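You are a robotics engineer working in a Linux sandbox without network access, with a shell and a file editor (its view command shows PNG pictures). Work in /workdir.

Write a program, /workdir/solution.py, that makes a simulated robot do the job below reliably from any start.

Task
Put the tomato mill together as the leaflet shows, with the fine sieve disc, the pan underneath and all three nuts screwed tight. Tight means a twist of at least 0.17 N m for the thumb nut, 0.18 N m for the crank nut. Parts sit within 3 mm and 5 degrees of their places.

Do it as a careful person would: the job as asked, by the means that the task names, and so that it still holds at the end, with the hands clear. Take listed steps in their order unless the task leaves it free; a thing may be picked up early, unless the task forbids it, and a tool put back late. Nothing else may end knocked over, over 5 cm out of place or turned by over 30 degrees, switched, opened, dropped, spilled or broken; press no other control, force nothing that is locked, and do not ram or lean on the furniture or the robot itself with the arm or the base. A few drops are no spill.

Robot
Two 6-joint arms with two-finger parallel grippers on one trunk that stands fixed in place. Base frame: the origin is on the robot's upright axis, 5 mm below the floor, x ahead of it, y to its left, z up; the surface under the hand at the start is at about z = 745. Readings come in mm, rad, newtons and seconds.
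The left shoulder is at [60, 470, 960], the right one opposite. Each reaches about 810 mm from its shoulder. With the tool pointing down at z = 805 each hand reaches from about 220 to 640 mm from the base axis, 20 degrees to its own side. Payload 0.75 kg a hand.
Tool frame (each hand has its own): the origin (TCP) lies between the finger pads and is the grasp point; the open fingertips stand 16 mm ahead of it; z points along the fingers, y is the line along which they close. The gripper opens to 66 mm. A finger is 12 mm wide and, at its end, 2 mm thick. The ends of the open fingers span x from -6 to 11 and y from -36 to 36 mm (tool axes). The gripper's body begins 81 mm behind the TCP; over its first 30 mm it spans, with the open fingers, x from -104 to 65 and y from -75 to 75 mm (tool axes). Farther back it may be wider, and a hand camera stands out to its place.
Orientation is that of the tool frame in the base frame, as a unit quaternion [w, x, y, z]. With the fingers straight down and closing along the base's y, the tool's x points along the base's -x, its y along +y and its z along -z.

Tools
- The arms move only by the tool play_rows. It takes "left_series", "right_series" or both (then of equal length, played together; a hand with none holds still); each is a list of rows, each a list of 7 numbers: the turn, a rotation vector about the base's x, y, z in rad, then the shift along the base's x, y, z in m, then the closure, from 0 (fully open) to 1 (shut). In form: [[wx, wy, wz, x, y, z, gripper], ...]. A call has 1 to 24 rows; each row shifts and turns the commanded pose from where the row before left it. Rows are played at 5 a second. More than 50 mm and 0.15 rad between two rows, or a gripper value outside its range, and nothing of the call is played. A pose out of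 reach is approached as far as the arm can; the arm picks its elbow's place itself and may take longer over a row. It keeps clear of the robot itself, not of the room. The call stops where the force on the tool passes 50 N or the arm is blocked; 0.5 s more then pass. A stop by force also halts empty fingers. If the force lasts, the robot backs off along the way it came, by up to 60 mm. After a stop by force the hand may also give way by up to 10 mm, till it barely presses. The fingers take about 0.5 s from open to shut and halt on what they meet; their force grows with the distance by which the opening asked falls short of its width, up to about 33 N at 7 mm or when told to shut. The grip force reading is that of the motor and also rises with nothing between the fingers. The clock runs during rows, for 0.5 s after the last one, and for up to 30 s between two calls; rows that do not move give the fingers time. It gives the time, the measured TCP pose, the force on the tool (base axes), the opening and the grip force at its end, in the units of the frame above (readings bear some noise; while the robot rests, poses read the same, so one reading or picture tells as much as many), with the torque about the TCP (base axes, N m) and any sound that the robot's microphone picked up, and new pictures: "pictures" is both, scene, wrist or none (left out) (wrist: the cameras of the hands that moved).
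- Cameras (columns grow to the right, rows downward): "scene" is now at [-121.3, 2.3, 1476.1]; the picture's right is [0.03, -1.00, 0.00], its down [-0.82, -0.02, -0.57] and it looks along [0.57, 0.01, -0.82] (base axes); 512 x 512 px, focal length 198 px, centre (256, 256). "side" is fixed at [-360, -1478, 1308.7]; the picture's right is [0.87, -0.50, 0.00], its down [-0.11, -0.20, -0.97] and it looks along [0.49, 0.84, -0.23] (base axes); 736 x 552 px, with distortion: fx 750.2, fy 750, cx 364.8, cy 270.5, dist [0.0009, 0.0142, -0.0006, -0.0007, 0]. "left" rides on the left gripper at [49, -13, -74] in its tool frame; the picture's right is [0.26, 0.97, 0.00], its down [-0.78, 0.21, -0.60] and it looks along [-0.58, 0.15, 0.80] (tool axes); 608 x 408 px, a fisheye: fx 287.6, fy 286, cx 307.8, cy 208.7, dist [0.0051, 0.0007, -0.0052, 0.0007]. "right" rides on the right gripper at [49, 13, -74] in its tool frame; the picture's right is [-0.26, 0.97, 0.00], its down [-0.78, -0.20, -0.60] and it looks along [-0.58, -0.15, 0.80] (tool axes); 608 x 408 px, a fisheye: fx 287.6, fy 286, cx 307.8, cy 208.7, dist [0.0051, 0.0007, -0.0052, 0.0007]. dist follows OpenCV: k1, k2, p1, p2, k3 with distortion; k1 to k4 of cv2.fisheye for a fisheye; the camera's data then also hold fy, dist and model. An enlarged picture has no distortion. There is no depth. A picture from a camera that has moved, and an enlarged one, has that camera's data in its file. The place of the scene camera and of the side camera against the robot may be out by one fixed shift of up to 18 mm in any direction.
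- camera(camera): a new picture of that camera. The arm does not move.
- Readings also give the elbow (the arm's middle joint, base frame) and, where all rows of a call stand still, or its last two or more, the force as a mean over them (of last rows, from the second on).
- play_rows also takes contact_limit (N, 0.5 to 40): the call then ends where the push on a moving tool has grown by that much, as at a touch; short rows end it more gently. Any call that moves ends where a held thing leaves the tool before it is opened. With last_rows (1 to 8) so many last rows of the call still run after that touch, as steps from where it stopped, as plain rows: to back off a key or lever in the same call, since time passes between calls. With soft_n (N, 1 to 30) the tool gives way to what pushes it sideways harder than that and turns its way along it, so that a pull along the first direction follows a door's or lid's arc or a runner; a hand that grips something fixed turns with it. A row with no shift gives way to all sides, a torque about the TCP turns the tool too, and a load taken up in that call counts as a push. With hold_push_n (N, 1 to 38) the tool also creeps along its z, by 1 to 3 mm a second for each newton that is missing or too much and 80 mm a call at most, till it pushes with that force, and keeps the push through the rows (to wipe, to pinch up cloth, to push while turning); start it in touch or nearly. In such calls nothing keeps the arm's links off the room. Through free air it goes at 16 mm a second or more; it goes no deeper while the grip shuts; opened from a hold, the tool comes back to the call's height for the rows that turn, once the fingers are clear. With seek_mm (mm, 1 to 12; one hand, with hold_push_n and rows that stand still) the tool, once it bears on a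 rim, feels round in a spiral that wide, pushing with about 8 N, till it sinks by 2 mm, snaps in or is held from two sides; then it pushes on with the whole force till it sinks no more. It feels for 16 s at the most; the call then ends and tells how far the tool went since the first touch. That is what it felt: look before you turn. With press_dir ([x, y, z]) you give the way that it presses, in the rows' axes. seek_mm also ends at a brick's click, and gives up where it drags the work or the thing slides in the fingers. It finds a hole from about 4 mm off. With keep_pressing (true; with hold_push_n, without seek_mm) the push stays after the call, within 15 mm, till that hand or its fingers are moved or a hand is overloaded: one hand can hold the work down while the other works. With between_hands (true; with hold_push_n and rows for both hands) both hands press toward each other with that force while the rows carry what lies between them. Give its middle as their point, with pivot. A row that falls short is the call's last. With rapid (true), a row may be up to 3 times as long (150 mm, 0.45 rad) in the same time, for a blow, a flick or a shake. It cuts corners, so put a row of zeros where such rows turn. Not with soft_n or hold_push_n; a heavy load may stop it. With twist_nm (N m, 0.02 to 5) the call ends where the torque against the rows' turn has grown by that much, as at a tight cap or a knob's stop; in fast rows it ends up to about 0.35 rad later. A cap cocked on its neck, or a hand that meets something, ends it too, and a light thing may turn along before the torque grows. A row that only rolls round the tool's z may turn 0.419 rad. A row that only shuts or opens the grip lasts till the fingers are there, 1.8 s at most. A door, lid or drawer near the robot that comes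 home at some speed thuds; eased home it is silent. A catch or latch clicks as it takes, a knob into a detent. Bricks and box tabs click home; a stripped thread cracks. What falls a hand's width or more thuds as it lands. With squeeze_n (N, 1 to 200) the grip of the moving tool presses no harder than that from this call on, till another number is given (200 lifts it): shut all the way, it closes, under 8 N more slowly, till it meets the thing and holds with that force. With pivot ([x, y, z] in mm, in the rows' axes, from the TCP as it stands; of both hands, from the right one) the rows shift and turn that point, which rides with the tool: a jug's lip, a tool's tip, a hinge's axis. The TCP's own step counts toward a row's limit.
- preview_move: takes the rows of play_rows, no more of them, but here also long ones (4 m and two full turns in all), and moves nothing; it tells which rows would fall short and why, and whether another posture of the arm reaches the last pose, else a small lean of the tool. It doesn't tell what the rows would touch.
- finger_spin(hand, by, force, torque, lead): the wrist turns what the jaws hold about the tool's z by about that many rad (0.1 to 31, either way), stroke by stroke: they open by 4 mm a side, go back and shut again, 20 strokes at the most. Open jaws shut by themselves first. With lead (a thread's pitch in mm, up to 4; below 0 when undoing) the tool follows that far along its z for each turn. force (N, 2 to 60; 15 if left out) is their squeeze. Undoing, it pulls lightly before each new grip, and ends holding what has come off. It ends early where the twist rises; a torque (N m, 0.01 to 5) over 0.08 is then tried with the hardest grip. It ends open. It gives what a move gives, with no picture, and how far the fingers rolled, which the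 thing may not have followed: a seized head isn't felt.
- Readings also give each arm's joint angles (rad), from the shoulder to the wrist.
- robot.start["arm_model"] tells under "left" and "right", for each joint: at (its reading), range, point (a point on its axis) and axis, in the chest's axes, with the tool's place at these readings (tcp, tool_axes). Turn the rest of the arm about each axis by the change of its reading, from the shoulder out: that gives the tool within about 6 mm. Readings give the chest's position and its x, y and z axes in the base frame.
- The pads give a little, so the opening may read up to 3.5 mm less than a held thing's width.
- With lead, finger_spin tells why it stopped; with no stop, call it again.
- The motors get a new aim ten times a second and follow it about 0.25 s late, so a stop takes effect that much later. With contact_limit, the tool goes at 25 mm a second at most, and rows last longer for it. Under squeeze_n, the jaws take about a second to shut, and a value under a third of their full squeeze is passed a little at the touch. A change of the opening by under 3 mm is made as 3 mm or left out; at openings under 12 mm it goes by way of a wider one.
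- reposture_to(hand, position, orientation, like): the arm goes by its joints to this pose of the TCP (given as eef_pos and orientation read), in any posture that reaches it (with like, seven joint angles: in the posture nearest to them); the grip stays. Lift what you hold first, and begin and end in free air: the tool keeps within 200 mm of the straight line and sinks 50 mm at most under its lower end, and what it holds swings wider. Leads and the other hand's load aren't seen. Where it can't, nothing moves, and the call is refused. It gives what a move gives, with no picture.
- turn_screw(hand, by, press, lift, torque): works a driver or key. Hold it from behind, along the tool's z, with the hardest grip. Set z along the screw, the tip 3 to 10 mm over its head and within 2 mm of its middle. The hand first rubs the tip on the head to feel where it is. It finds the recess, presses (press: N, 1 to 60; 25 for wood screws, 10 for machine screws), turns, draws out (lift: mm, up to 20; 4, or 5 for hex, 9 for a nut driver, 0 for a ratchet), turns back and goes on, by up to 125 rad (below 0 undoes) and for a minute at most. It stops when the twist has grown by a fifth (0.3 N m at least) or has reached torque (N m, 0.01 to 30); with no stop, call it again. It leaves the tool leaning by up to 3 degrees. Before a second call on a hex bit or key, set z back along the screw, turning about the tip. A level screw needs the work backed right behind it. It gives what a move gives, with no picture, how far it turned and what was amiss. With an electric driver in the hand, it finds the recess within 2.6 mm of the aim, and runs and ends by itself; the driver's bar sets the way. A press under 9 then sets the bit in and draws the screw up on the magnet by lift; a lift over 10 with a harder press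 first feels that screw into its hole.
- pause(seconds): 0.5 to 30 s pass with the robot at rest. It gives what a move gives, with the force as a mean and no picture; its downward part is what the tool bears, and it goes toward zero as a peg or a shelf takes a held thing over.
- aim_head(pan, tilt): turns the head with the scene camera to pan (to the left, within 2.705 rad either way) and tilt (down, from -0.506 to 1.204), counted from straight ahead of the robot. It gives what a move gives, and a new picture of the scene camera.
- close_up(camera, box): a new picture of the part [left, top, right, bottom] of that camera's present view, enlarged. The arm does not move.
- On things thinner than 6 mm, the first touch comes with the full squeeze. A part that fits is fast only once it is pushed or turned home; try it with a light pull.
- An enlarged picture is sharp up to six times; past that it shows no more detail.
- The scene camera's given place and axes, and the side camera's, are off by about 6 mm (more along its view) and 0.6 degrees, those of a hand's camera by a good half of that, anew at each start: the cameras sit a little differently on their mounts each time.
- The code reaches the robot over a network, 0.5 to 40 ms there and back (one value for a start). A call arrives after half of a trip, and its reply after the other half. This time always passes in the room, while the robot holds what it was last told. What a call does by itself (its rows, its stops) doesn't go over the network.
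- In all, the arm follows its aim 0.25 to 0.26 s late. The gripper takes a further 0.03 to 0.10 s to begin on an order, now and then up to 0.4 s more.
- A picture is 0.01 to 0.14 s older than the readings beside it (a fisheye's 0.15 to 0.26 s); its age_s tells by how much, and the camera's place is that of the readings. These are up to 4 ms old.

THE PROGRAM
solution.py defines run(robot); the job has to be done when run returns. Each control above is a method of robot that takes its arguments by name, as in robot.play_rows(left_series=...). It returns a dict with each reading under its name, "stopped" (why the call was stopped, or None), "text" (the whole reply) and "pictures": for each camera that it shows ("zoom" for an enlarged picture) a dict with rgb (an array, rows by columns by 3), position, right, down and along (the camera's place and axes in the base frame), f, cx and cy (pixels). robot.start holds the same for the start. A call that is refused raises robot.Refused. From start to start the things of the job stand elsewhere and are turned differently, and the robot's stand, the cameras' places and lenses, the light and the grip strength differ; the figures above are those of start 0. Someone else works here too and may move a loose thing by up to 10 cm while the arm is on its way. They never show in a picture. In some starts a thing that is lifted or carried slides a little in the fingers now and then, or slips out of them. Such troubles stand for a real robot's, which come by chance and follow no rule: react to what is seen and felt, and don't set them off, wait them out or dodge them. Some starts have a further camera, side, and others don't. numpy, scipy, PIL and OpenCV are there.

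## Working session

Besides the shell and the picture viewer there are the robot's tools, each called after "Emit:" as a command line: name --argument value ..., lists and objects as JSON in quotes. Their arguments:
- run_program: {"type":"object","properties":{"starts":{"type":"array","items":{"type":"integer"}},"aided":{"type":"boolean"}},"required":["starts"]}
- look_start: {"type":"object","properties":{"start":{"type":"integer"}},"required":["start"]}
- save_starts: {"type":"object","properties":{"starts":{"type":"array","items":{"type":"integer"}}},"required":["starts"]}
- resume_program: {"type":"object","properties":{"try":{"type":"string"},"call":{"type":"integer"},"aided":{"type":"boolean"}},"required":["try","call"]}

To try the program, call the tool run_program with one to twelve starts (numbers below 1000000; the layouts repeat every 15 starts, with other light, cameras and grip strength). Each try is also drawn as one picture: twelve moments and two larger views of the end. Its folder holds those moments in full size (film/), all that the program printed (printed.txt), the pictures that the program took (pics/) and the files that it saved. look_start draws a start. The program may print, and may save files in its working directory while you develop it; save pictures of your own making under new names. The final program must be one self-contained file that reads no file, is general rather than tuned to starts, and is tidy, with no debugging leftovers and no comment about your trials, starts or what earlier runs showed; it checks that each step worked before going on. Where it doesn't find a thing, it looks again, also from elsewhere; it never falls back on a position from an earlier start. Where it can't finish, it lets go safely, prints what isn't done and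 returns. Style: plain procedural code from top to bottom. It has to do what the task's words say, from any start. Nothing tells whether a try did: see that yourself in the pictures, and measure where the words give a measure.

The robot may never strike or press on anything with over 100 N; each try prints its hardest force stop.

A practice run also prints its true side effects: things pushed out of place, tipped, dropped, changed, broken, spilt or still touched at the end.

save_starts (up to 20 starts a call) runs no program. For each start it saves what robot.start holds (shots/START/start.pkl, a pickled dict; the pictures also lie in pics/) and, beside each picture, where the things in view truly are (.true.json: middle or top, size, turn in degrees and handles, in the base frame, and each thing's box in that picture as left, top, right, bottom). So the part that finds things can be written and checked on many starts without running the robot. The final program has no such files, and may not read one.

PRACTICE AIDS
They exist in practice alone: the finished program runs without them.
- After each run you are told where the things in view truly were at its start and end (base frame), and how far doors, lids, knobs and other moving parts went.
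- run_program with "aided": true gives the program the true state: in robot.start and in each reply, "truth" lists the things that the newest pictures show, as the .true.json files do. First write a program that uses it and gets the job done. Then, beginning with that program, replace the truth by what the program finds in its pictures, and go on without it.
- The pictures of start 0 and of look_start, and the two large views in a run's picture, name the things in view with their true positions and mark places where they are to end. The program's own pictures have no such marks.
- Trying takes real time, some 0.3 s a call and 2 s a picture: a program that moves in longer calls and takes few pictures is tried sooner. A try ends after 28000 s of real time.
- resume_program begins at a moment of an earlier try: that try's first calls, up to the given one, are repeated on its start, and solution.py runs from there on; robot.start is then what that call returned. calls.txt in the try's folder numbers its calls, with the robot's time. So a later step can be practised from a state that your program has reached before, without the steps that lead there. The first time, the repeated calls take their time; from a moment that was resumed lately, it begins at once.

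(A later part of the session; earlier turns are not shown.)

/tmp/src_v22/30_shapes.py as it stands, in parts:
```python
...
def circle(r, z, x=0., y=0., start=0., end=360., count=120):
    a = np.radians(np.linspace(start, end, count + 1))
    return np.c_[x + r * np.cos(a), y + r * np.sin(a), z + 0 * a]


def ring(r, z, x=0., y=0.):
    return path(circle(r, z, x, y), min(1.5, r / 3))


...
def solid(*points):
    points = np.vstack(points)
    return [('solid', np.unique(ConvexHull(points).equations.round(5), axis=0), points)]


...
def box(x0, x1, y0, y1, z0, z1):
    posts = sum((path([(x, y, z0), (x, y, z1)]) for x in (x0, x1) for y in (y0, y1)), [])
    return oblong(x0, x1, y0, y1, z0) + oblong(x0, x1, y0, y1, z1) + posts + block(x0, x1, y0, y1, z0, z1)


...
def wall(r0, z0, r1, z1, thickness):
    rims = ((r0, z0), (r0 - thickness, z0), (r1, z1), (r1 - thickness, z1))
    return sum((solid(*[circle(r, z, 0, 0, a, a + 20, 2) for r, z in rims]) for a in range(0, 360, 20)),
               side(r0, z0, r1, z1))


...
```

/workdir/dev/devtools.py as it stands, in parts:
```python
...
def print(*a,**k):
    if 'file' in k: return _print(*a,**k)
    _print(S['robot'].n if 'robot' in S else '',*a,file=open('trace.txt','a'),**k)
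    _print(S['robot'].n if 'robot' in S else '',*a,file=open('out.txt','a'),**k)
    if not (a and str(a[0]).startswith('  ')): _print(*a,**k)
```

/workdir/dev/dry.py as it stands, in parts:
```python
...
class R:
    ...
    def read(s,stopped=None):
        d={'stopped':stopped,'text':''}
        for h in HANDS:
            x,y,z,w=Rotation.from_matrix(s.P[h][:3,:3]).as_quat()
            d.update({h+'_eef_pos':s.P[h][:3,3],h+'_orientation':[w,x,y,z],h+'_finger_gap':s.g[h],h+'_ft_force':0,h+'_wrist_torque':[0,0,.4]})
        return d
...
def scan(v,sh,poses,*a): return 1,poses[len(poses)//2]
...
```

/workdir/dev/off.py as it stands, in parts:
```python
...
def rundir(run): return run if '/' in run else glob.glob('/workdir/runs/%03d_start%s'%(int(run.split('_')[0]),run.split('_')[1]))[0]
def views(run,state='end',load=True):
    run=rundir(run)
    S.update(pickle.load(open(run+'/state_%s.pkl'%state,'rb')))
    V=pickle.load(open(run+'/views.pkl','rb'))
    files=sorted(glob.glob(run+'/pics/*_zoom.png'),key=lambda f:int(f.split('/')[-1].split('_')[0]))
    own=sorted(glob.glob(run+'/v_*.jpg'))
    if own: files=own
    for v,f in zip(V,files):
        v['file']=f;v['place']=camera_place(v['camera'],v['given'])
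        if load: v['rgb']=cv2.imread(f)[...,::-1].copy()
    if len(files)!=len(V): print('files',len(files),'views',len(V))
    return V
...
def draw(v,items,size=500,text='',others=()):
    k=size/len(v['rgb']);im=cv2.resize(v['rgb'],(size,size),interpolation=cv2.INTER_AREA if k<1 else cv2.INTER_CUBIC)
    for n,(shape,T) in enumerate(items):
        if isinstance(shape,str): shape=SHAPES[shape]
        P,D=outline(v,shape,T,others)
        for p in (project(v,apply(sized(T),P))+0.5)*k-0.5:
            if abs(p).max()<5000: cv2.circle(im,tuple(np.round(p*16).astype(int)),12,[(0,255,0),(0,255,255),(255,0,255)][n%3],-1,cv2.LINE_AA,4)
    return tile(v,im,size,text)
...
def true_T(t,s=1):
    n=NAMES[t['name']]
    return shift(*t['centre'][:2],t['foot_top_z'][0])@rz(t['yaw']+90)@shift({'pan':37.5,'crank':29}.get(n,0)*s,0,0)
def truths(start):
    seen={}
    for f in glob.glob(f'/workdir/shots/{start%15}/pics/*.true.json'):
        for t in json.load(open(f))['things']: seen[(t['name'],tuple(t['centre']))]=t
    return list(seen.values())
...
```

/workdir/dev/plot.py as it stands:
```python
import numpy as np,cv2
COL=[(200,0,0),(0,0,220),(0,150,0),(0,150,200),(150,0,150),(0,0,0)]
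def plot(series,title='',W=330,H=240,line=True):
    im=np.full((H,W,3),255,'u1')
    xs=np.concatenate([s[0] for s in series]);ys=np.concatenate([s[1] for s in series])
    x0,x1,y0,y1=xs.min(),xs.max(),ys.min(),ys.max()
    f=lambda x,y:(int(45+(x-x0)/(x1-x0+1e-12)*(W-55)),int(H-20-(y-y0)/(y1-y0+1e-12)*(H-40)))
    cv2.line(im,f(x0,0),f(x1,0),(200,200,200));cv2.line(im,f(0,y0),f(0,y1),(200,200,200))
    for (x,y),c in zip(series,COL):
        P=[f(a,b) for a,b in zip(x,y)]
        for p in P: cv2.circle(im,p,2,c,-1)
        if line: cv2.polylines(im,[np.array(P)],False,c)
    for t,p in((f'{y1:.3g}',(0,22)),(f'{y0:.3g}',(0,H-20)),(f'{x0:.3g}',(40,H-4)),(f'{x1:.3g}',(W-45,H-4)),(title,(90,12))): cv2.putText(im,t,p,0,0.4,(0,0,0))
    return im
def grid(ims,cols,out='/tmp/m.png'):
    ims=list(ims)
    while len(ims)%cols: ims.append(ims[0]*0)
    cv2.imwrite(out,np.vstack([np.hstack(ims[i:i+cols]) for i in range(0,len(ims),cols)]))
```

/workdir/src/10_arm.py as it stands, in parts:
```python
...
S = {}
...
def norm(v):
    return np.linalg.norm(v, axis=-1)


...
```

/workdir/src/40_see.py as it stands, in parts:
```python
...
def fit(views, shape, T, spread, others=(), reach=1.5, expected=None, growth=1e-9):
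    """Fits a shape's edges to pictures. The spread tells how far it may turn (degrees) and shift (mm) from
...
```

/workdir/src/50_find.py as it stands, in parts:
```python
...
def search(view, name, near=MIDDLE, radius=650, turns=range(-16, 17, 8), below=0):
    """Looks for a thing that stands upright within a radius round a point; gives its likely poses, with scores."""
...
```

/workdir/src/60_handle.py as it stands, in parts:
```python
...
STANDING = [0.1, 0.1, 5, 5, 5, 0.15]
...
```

```bash
cd /workdir && for r in 0 2 4 7; do echo == $r; grep -v "search\|Trying" runs/025_start$r/out.txt | awk '$1>100' | sed 's/ tilt / /; s/yaw //; s/  */ /g' | cut -c1-80 | (if [ $r = 4 ]; then grep "spring\|TRUE\|held"; else head -38; fi); done
```

```text
== 0
105 see pan [39] 0.13 [581.0 361.7 755.8 3.6 0.0 -0.0]
111 see frame [40] 0.71 [285.4 -35.8 745.0 -90.7 -0.0 -0.0]
122 see pan [47] 0.57 [537.1 356.0 755.7 0.9 -0.0 -0.0]
124 see pan [48] 0.57 [537.4 356.2 755.6 1.1 -0.0 -0.1]
124 see pan [47, 48] 0.54 [537.2 356.2 755.5 1.0 -0.0 -0.1]
145 lowered -1.4 [ 0.4 -0.3] 2
154 see pan [49] 0.86 [287.0 112.3 744.9 -89.7 -0.1 0.0]
156 see pan [50] 0.65 [287.0 112.0 744.7 -89.6 -0.2 0.0]
156 see pan [49, 50] 0.77 [287.0 111.9 744.6 -89.7 -0.2 0.1]
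162 see frame [51] 0.77 [284.6 -40.9 744.7 -91.8 -0.0 -0.0]
164 TRUE catch pan [287.0, 135.0, 768.0] 268.0 10 [731.0, 805.0]
164 TRUE pan board [541.0, 292.0, 750.0] 1.0 0 [745.0, 756.0]
166 TRUE mill frame [286.0, -37.0, 828.0] 270.0 0 [745.0, 910.0]
166 TRUE catch pan [286.0, 75.0, 769.0] 269.0 10 [731.0, 807.0]
166 TRUE pan board [541.0, 292.0, 750.0] 1.0 0 [745.0, 756.0]
168 see frame [52] 0.45 [274.7 -28.5 744.7 -90.0 -0.0 -0.0]
175 TRUE mill frame [286.0, -37.0, 828.0] 270.0 0 [745.0, 910.0]
175 TRUE catch pan [273.0, 6.0, 778.0] -90.0 3 [753.0, 803.0]
175 TRUE pan board [541.0, 292.0, 750.0] 1.0 0 [745.0, 756.0]
176 see frame [53] 0.6 [285.9 -34.4 744.4 -90.8 -0.1 -0.0]
177 see pan [54] 0.3 [3.7 5.0 8.4 0.0 0.5 -2.2]
183 see frame [55] 0.67 [285.8 -35.8 744.5 -90.7 -0.1 -0.0]
188 see pan [56] 0.5 [-3.7 -12.2 9.1 0.6 0.1 0.1]
190 see pan [57] 0.54 [-3.4 -11.8 9.3 0.7 0.3 0.1]
190 see pan [56, 57] 0.55 [-3.9 -12.1 9.5 0.6 0.4 0.2]
200 see frame [58] 0.26 [274.0 -32.3 744.5 -94.7 -0.1 -0.0]
206 see frame [59] 0.68 [285.8 -35.8 744.5 -90.7 -0.1 -0.0]
217 see pan [66] 0.61 [-4.8 -12.1 11.4 0.9 0.1 0.1]
219 see pan [67] 0.62 [-5.2 -12.0 11.4 1.0 0.2 0.2]
219 see pan [66, 67] 0.63 [-5.5 -12.1 11.5 1.0 0.2 0.2]
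224 see frame [68] 0.36 [269.6 -32.4 744.5 -85.9 -0.1 -0.0]
224 Giving up, as a step failed again and again. Not done: pan, fine sieve disc,
229 real 431 cpu 106
== 2
101 see pan [39] 0.63 [583.8 431.2 745.5 3.8 -0.0 -0.1]
101 see pan [38, 39] 0.59 [584.0 431.3 745.3 3.7 -0.1 -0.1]
126 rub at 1.4
127 lowered 1.2 [-0. -0.3] 4
136 see pan [40] 0.8 [288.4 107.8 735.5 -88.8 0.1 0.0]
138 see pan [41] 0.87 [288.4 108.3 735.9 -88.8 0.1 0.0]
138 see pan [40, 41] 0.86 [288.4 108.2 736.0 -88.8 0.1 0.1]
143 see frame [42] 0.78 [287.7 -42.2 735.3 -90.4 0.0 0.0]
145 TRUE catch pan [287.0, 136.0, 757.0] 270.0 10 [720.0, 794.0]
145 TRUE pan board [535.0, 356.0, 739.0] 4.0 0 [734.0, 744.0]
147 TRUE mill frame [286.0, -35.0, 816.0] 270.0 0 [734.0, 899.0]
147 TRUE catch pan [286.0, 78.0, 757.0] 270.0 10 [720.0, 795.0]
147 TRUE pan board [535.0, 356.0, 739.0] 4.0 0 [734.0, 744.0]
149 see frame [43] 0.5 [277.4 -38.5 735.3 -92.3 0.0 0.0]
162 TRUE mill frame [285.0, -35.0, 816.0] 270.0 0 [734.0, 899.0]
162 TRUE catch pan [280.0, 3.0, 765.0] -90.0 0 [743.0, 786.0]
162 TRUE pan board [535.0, 356.0, 739.0] 4.0 0 [734.0, 744.0]
163 see frame [44] 0.67 [285.4 -37.5 735.3 -90.1 0.1 -0.1]
164 see pan [45] 0.87 [-1.2 -4.5 9.8 0.5 0.1 -0.1]
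164 FITTED pan [-1.2 -4.5 9.8 0.5 0.1 -0.1] [ 4.5 -1.3 -1. ]
170 see frame [46] 0.68 [286.0 -37.4 735.3 -90.2 0.1 -0.1]
175 see pan [47] 0.84 [-1.0 -5.1 9.8 0.7 0.2 -0.1]
177 see pan [48] 0.77 [-1.8 -5.3 9.6 0.7 0.2 -0.2]
177 see pan [47, 48] 0.71 [-1.3 -5.2 9.7 0.7 0.1 -0.2]
183 see frame [49] 0.69 [285.1 -39.7 735.3 -90.2 0.1 -0.1]
196 TRUE mill frame [285.0, -35.0, 816.0] 270.0 0 [734.0, 899.0]
196 TRUE catch pan [285.0, 1.0, 765.0] 270.0 0 [743.0, 786.0]
196 TRUE pan board [535.0, 356.0, 739.0] 4.0 0 [734.0, 744.0]
197 see frame [50] 0.64 [285.3 -37.6 735.2 -90.3 0.1 -0.1]
198 see pan [51] 0.87 [0.4 0.1 9.7 0.2 0.1 -0.1]
198 FITTED pan [0.4 0.1 9.7 0.2 0.1 -0.1] [-0.1 0.4 -1. ]
204 see disc [52] 0.91 [468.6 273.4 746.1 -0.4 0.0 0.0]
206 see disc [53] 0.9 [468.7 273.7 745.9 -0.1 0.0 0.0]
206 see disc [52, 53] 0.89 [468.7 273.5 746.0 -0.0 0.0 0.0]
216 held disc [54] 0.91 0.9 [0.2 -0.6 -0.3 0.0 -0.1 0.1] 14.7
217 see frame [55] 0.58 [285.8 -36.6 735.2 -96.1 0.1 -0.1]
219 held disc [56] 0.9 0.9 [-0.0 -0.1 0.0 -0.0 0.0 -0.0] 14.7
227 rub at 1.2
== 4
199 TRUE catch pan [274.0, 146.0, 763.0] -88.0 10 [725.0, 801.0]
199 TRUE pan board [608.0, 354.0, 745.0] -6.0 0 [740.0, 750.0]
201 TRUE mill frame [282.0, -29.0, 823.0] -87.0 0 [740.0, 905.0]
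201 TRUE catch pan [280.0, 88.0, 763.0] -86.0 11 [725.0, 801.0]
201 TRUE pan board [608.0, 354.0, 745.0] -6.0 0 [740.0, 750.0]
216 TRUE mill frame [282.0, -29.0, 823.0] -87.0 0 [740.0, 905.0]
216 TRUE catch pan [279.0, 6.0, 771.0] -85.0 0 [749.0, 793.0]
216 TRUE pan board [608.0, 354.0, 745.0] -6.0 0 [740.0, 750.0]
242 held disc [63] 0.86 0.88 [0.7 1.2 -0.2 0.0 -0.3 -0.1] 15.8
245 held disc [65] 0.83 0.83 [-0.3 0.1 0.3 -0.0 0.0 0.0] 15.8
286 held rotor [71, 72] 0.66 0.66 [-0.3 0.0 0.6 0.3 0.4 0.7] 10.4
291 held rotor [75, 76] 0.74 0.74 [-0.1 -0.1 0.1 -0.0 -0.0 0.0] 10.4
331 see spring [87] 0.24 [406.8 -502.4 749.9 0.0 -0.0 -0.0]
357 see spring [96] 0.26 [406.9 -502.5 749.9 0.0 -0.0 -0.0]
386 see spring [106] 0.18 [583.1 -133.1 739.0 0.0 0.0 -0.0]
406 see spring [109] 0.11 [586.2 -390.4 739.0 0.0 0.0 0.0]
406 Giving up, as a step failed again and again. Not done: spring, cross bar, fi
== 7
102 see pan [39] 0.46 [498.8 508.2 750.3 12.8 0.0 -0.0]
108 see frame [40] 0.72 [284.1 -29.2 739.4 -89.3 0.0 0.1]
119 see pan [47] 0.45 [498.7 508.2 750.2 12.7 -0.0 -0.0]
125 see frame [48] 0.72 [284.0 -29.3 739.4 -89.2 0.0 0.1]
130 see pan [49] 0.46 [499.4 512.8 739.4 14.4 -0.0 -0.0]
136 see frame [50] 0.72 [284.0 -29.3 739.4 -89.3 0.0 0.1]
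147 see pan [57] 0.44 [498.8 508.1 750.2 12.8 -0.0 -0.0]
147 Giving up, as a step failed again and again. Not done: pan, fine sieve disc,
152 real 352 cpu 103
```

```bash
cd /workdir && cat > dev/shows.py <<'P'
# usage: shows.py SIZE COLS RUN:id,id,... RUN:id...   (draws the last fit of each shape in these views)
exec(open('/workdir/dev/off.py').read())
ims=[]
for a in sys.argv[3:]:
    r,ids=a.split(':');V=views(r,load=False,keep=True)
    for i in map(int,ids.split(',')):
        v=V[i];v['rgb']=cv2.imread(v['file'])[...,::-1].copy();F={n:(N,f) for n,T,N,f in v['fits'] if n!='?'}
        ims.append(draw(v,[(n,F[n][0]) for n in F],int(sys.argv[1]),r+' c%d '%v['call']+' '.join('%s %.2f'%(n,F[n][1]) for n in F)))
grid(ims,int(sys.argv[2]))
P
sed -i "s/def views(run,state='end',load=True):/def views(run,state='end',load=True,keep=True):/; s/v\['file'\]=f;v\['place'\]=camera_place(v\['camera'\],v\['given'\])/v['file']=f\n        if not keep or v['call']<52: v['place']=camera_place(v['camera'],v['given'])/" dev/off.py; grep "frame" runs/025_start2/out.txt | tail -12 | cut -c1-70; python3 dev/shows.py 400 4 25_7:39 25_0:39,51,52,56,58 25_2:55,57 25_4:87,106,107,108
```

```text
239   see frame [58] 0.65 [286.1 -37.2 735.2 yaw -90.2 tilt 0.1 -0.1]
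257   see frame [62] 0.54 [286.1 -36.6 735.2 yaw -88.2 tilt 0.1 -0.1]
270   see frame [64] 0.3 [284.9 -36.8 735.4 yaw -82.9 tilt 0.1 -0.1]
270 Trying again, as the frame is not where it was expected.
276   see frame [65] 0.68 [286.1 -37.2 735.2 yaw -90.2 tilt 0.1 -0.1]
297   see frame [69] 0.44 [284.8 -36.9 735.2 yaw -84.1 tilt 0.1 -0.1]
314   see frame [71] 0.32 [284.8 -36.6 735.2 yaw -81.9 tilt 0.1 -0.1]
314 Trying again, as the frame is not where it was expected.
320   see frame [72] 0.67 [286.1 -37.2 735.2 yaw -90.2 tilt 0.1 -0.1]
343   see frame [76] 0.43 [284.9 -36.5 735.2 yaw -94.2 tilt 0.1 -0.1]
356   see frame [78] 0.38 [285.1 -36.8 735.5 yaw -89.8 tilt 0.1 -0.1]
356 Trying again, as the frame is not where it was expected.
```

View /tmp/m.png

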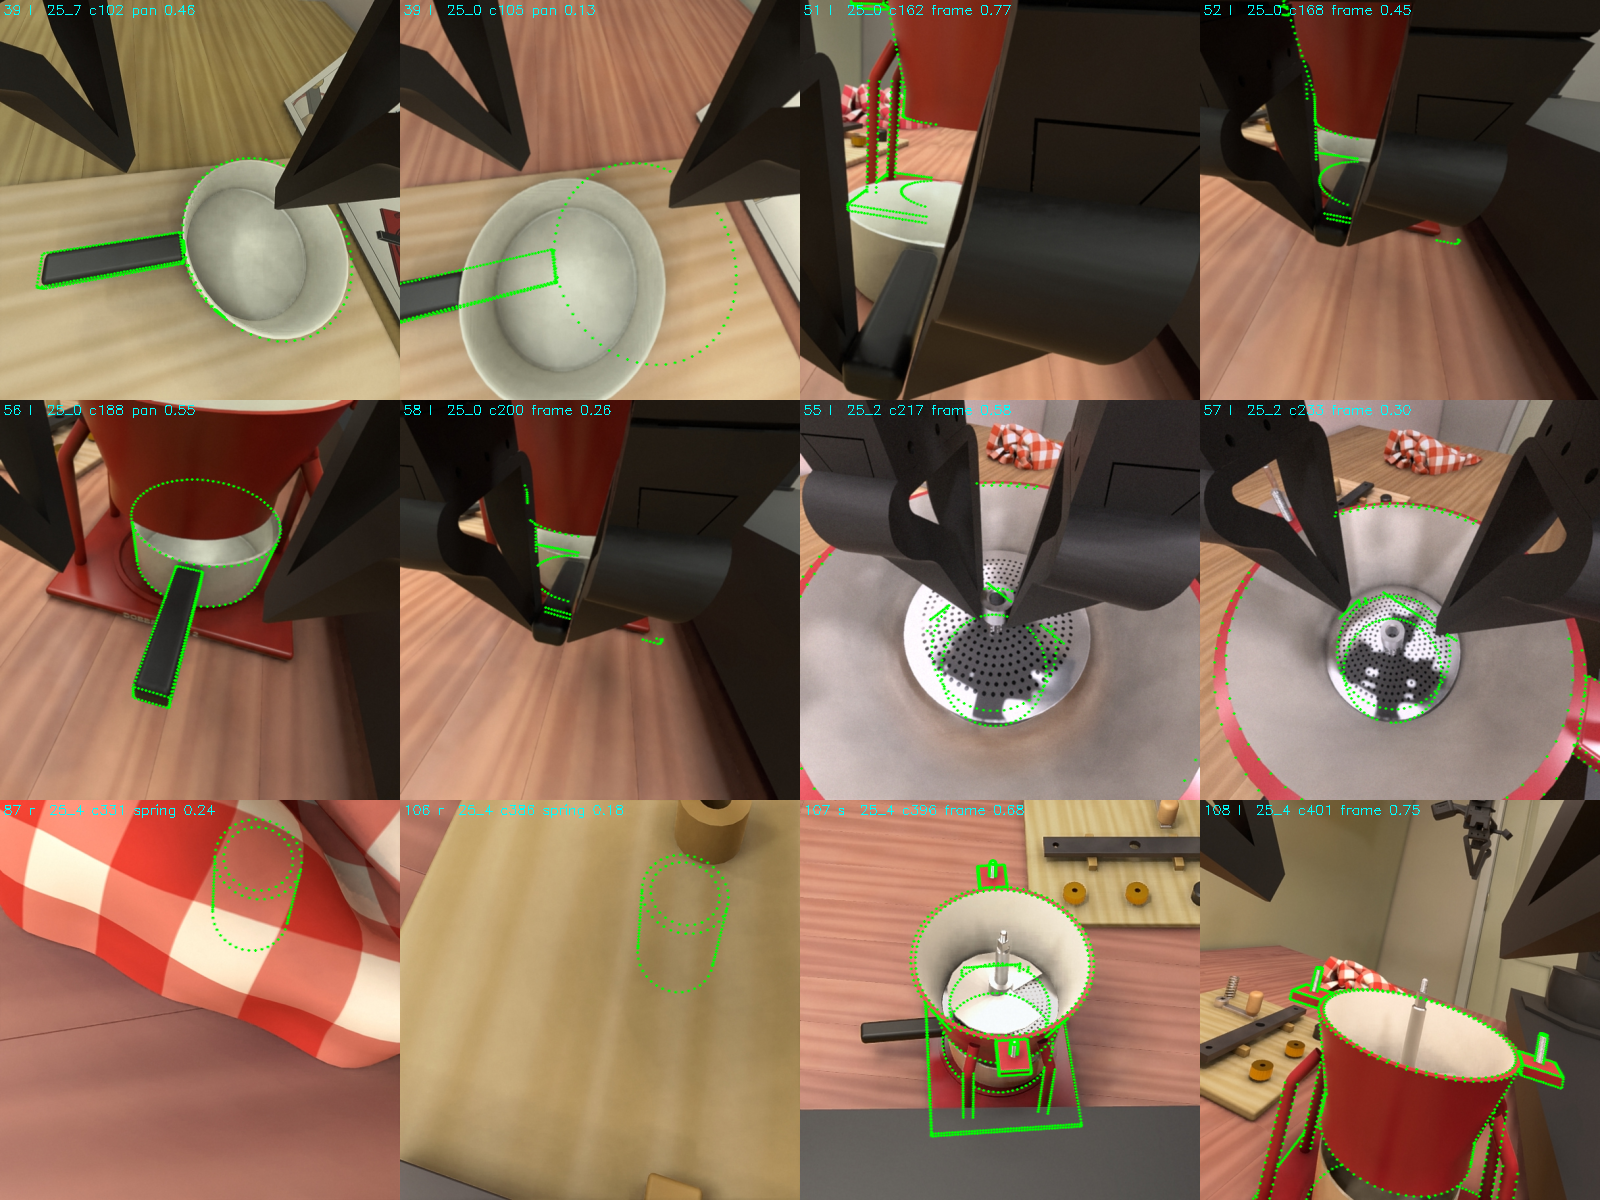

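```bash
cd /workdir && cat > /tmp/t.py <<'P'
exec(open('/workdir/dev/off.py').read())
from scipy.optimize import minimize
def pan(p): 
    return wall(p[0], 2.5, p[1], 41, 2) + ring(p[2], p[3]) + ring(p[0], 2.4) + ring(p[4],p[5]) + box(p[6], -53, -p[7], p[7], p[8], p[9]) + solid(circle(48, 0, count=18), circle(48, 2, count=18))
D=[]
for r,idss in (('25_7',[[39]]),('25_0',[[47,48],[49,50]]),('25_2',[[38,39],[40,41]]),('22_3',[[44,45]])):
    V=views(r)
    for ids in idss:
        W=[V[i] for i in ids];T=[f for f in W[-1]['fits'] if f[0]=='pan'][0][1];D.append((W,T,S['scale']))
def score(p,show=False):
    out=[];sh=pan(p)
    for W,T,s in D:
        S['scale']=s;f,N=fit(W,sh,T,STANDING);out.append((scan(W,sh,[N],0,.2)[0],f))
    if show: print(np.round(out,2).T)
    return np.mean(out)
p=np.array([48.3,51.8,52.2,43.2,45,2.5,-127.5,7.9,30,39.7]);b=score(p,1)
for step in (2,1,1,.5,.5,.25):
    for k in range(10):
        for d in (step,-step):
            q=p.copy();q[k]+=d;c=score(q)
            if c>b+.001: p,b=q,c;break
print(p,b);score(p,1)
P
python3 /tmp/t.py; cat > /tmp/t2.py <<'P'
exec(open('/workdir/dev/off.py').read())
import io,contextlib
for r in ('25_4','25_7','22_1','22_5'):
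    V=views(r,'0');sp=[true_T(t) for t in truths(int(r[3:])) if t['name']=='coil spring'][0]
    out=[]
    for v in V[10:20]:
        with contextlib.redirect_stdout(io.StringIO()): seen=search(v,'spring',[480,-250],400)
        good=[s for s,T in seen if norm((T-sp)[:2,3])<10];bad=[s for s,T in seen if norm((T-sp)[:2,3])>=10]
        out.append('%.2f/%.2f'%(max(good+[0]),max(bad+[0])))
    print(r,*out)
P
python3 /tmp/t2.py
```

```text
[[0.75 0.8  0.84 0.79 0.85 0.81]
 [0.49 0.52 0.71 0.52 0.79 0.7 ]]
[  48.3    51.8    52.2    42.7    47.      2.   -126.      8.15   32.25   38.7 ] 0.8196671756463981
[[0.86 0.85 0.87 0.89 0.88 0.87]
 [0.61 0.64 0.86 0.76 0.92 0.83]]
25_4 0.00/0.61 0.34/0.56 0.51/0.55 0.00/0.80 0.00/0.54 0.00/0.50 0.00/0.48 0.00/0.58 0.00/0.48 0.00/0.78
25_7 0.00/0.52 0.00/0.44 0.00/0.46 0.00/0.82 0.00/0.59 0.00/0.50 0.00/0.48 0.00/0.45 0.00/0.43 0.00/0.59Traceback (most recent call last):
  File "/tmp/t2.py", line 4, in <module>
    V=views(r,'0');sp=[true_T(t) for t in truths(int(r[3:])) if t['name']=='coil spring'][0]
  File "<string>", line 9, in views
FileNotFoundError: [Errno 2] No such file or directory: '/workdir/runs/022_start1/state_0.pkl'
```

```bash
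cd /workdir && ls && ls src dev && wc -l src/*
```

```text
__pycache__
dev
pics
runs
shots
solution.py
src
start0
dev:
base0.py
build.sh
caltest.py
data.py
devtools.py
dims.py
dry.py
e1.py
e10.py
e2.py
e3.py
e4.py
e5.py
e6.py
e7.py
e8.py
e9.py
ed.py
fitkin.py
fric.py
full.py
kin.py
kin0.py
lay.py
log.py
mont.py
off.py
ortho.py
plot.py
recal.py
res.sh
sfm.py
show.py
shows.py
tab.py
trace.py

src:
10_arm.py
20_camera.py
30_shapes.py
31_parts.py
40_see.py
50_find.py
60_handle.py
70_steps.py
80_run.py
  295 src/10_arm.py
  195 src/20_camera.py
   70 src/30_shapes.py
   30 src/31_parts.py
  194 src/40_see.py
   78 src/50_find.py
  311 src/60_handle.py
  213 src/70_steps.py
   57 src/80_run.py
 1443 total
```

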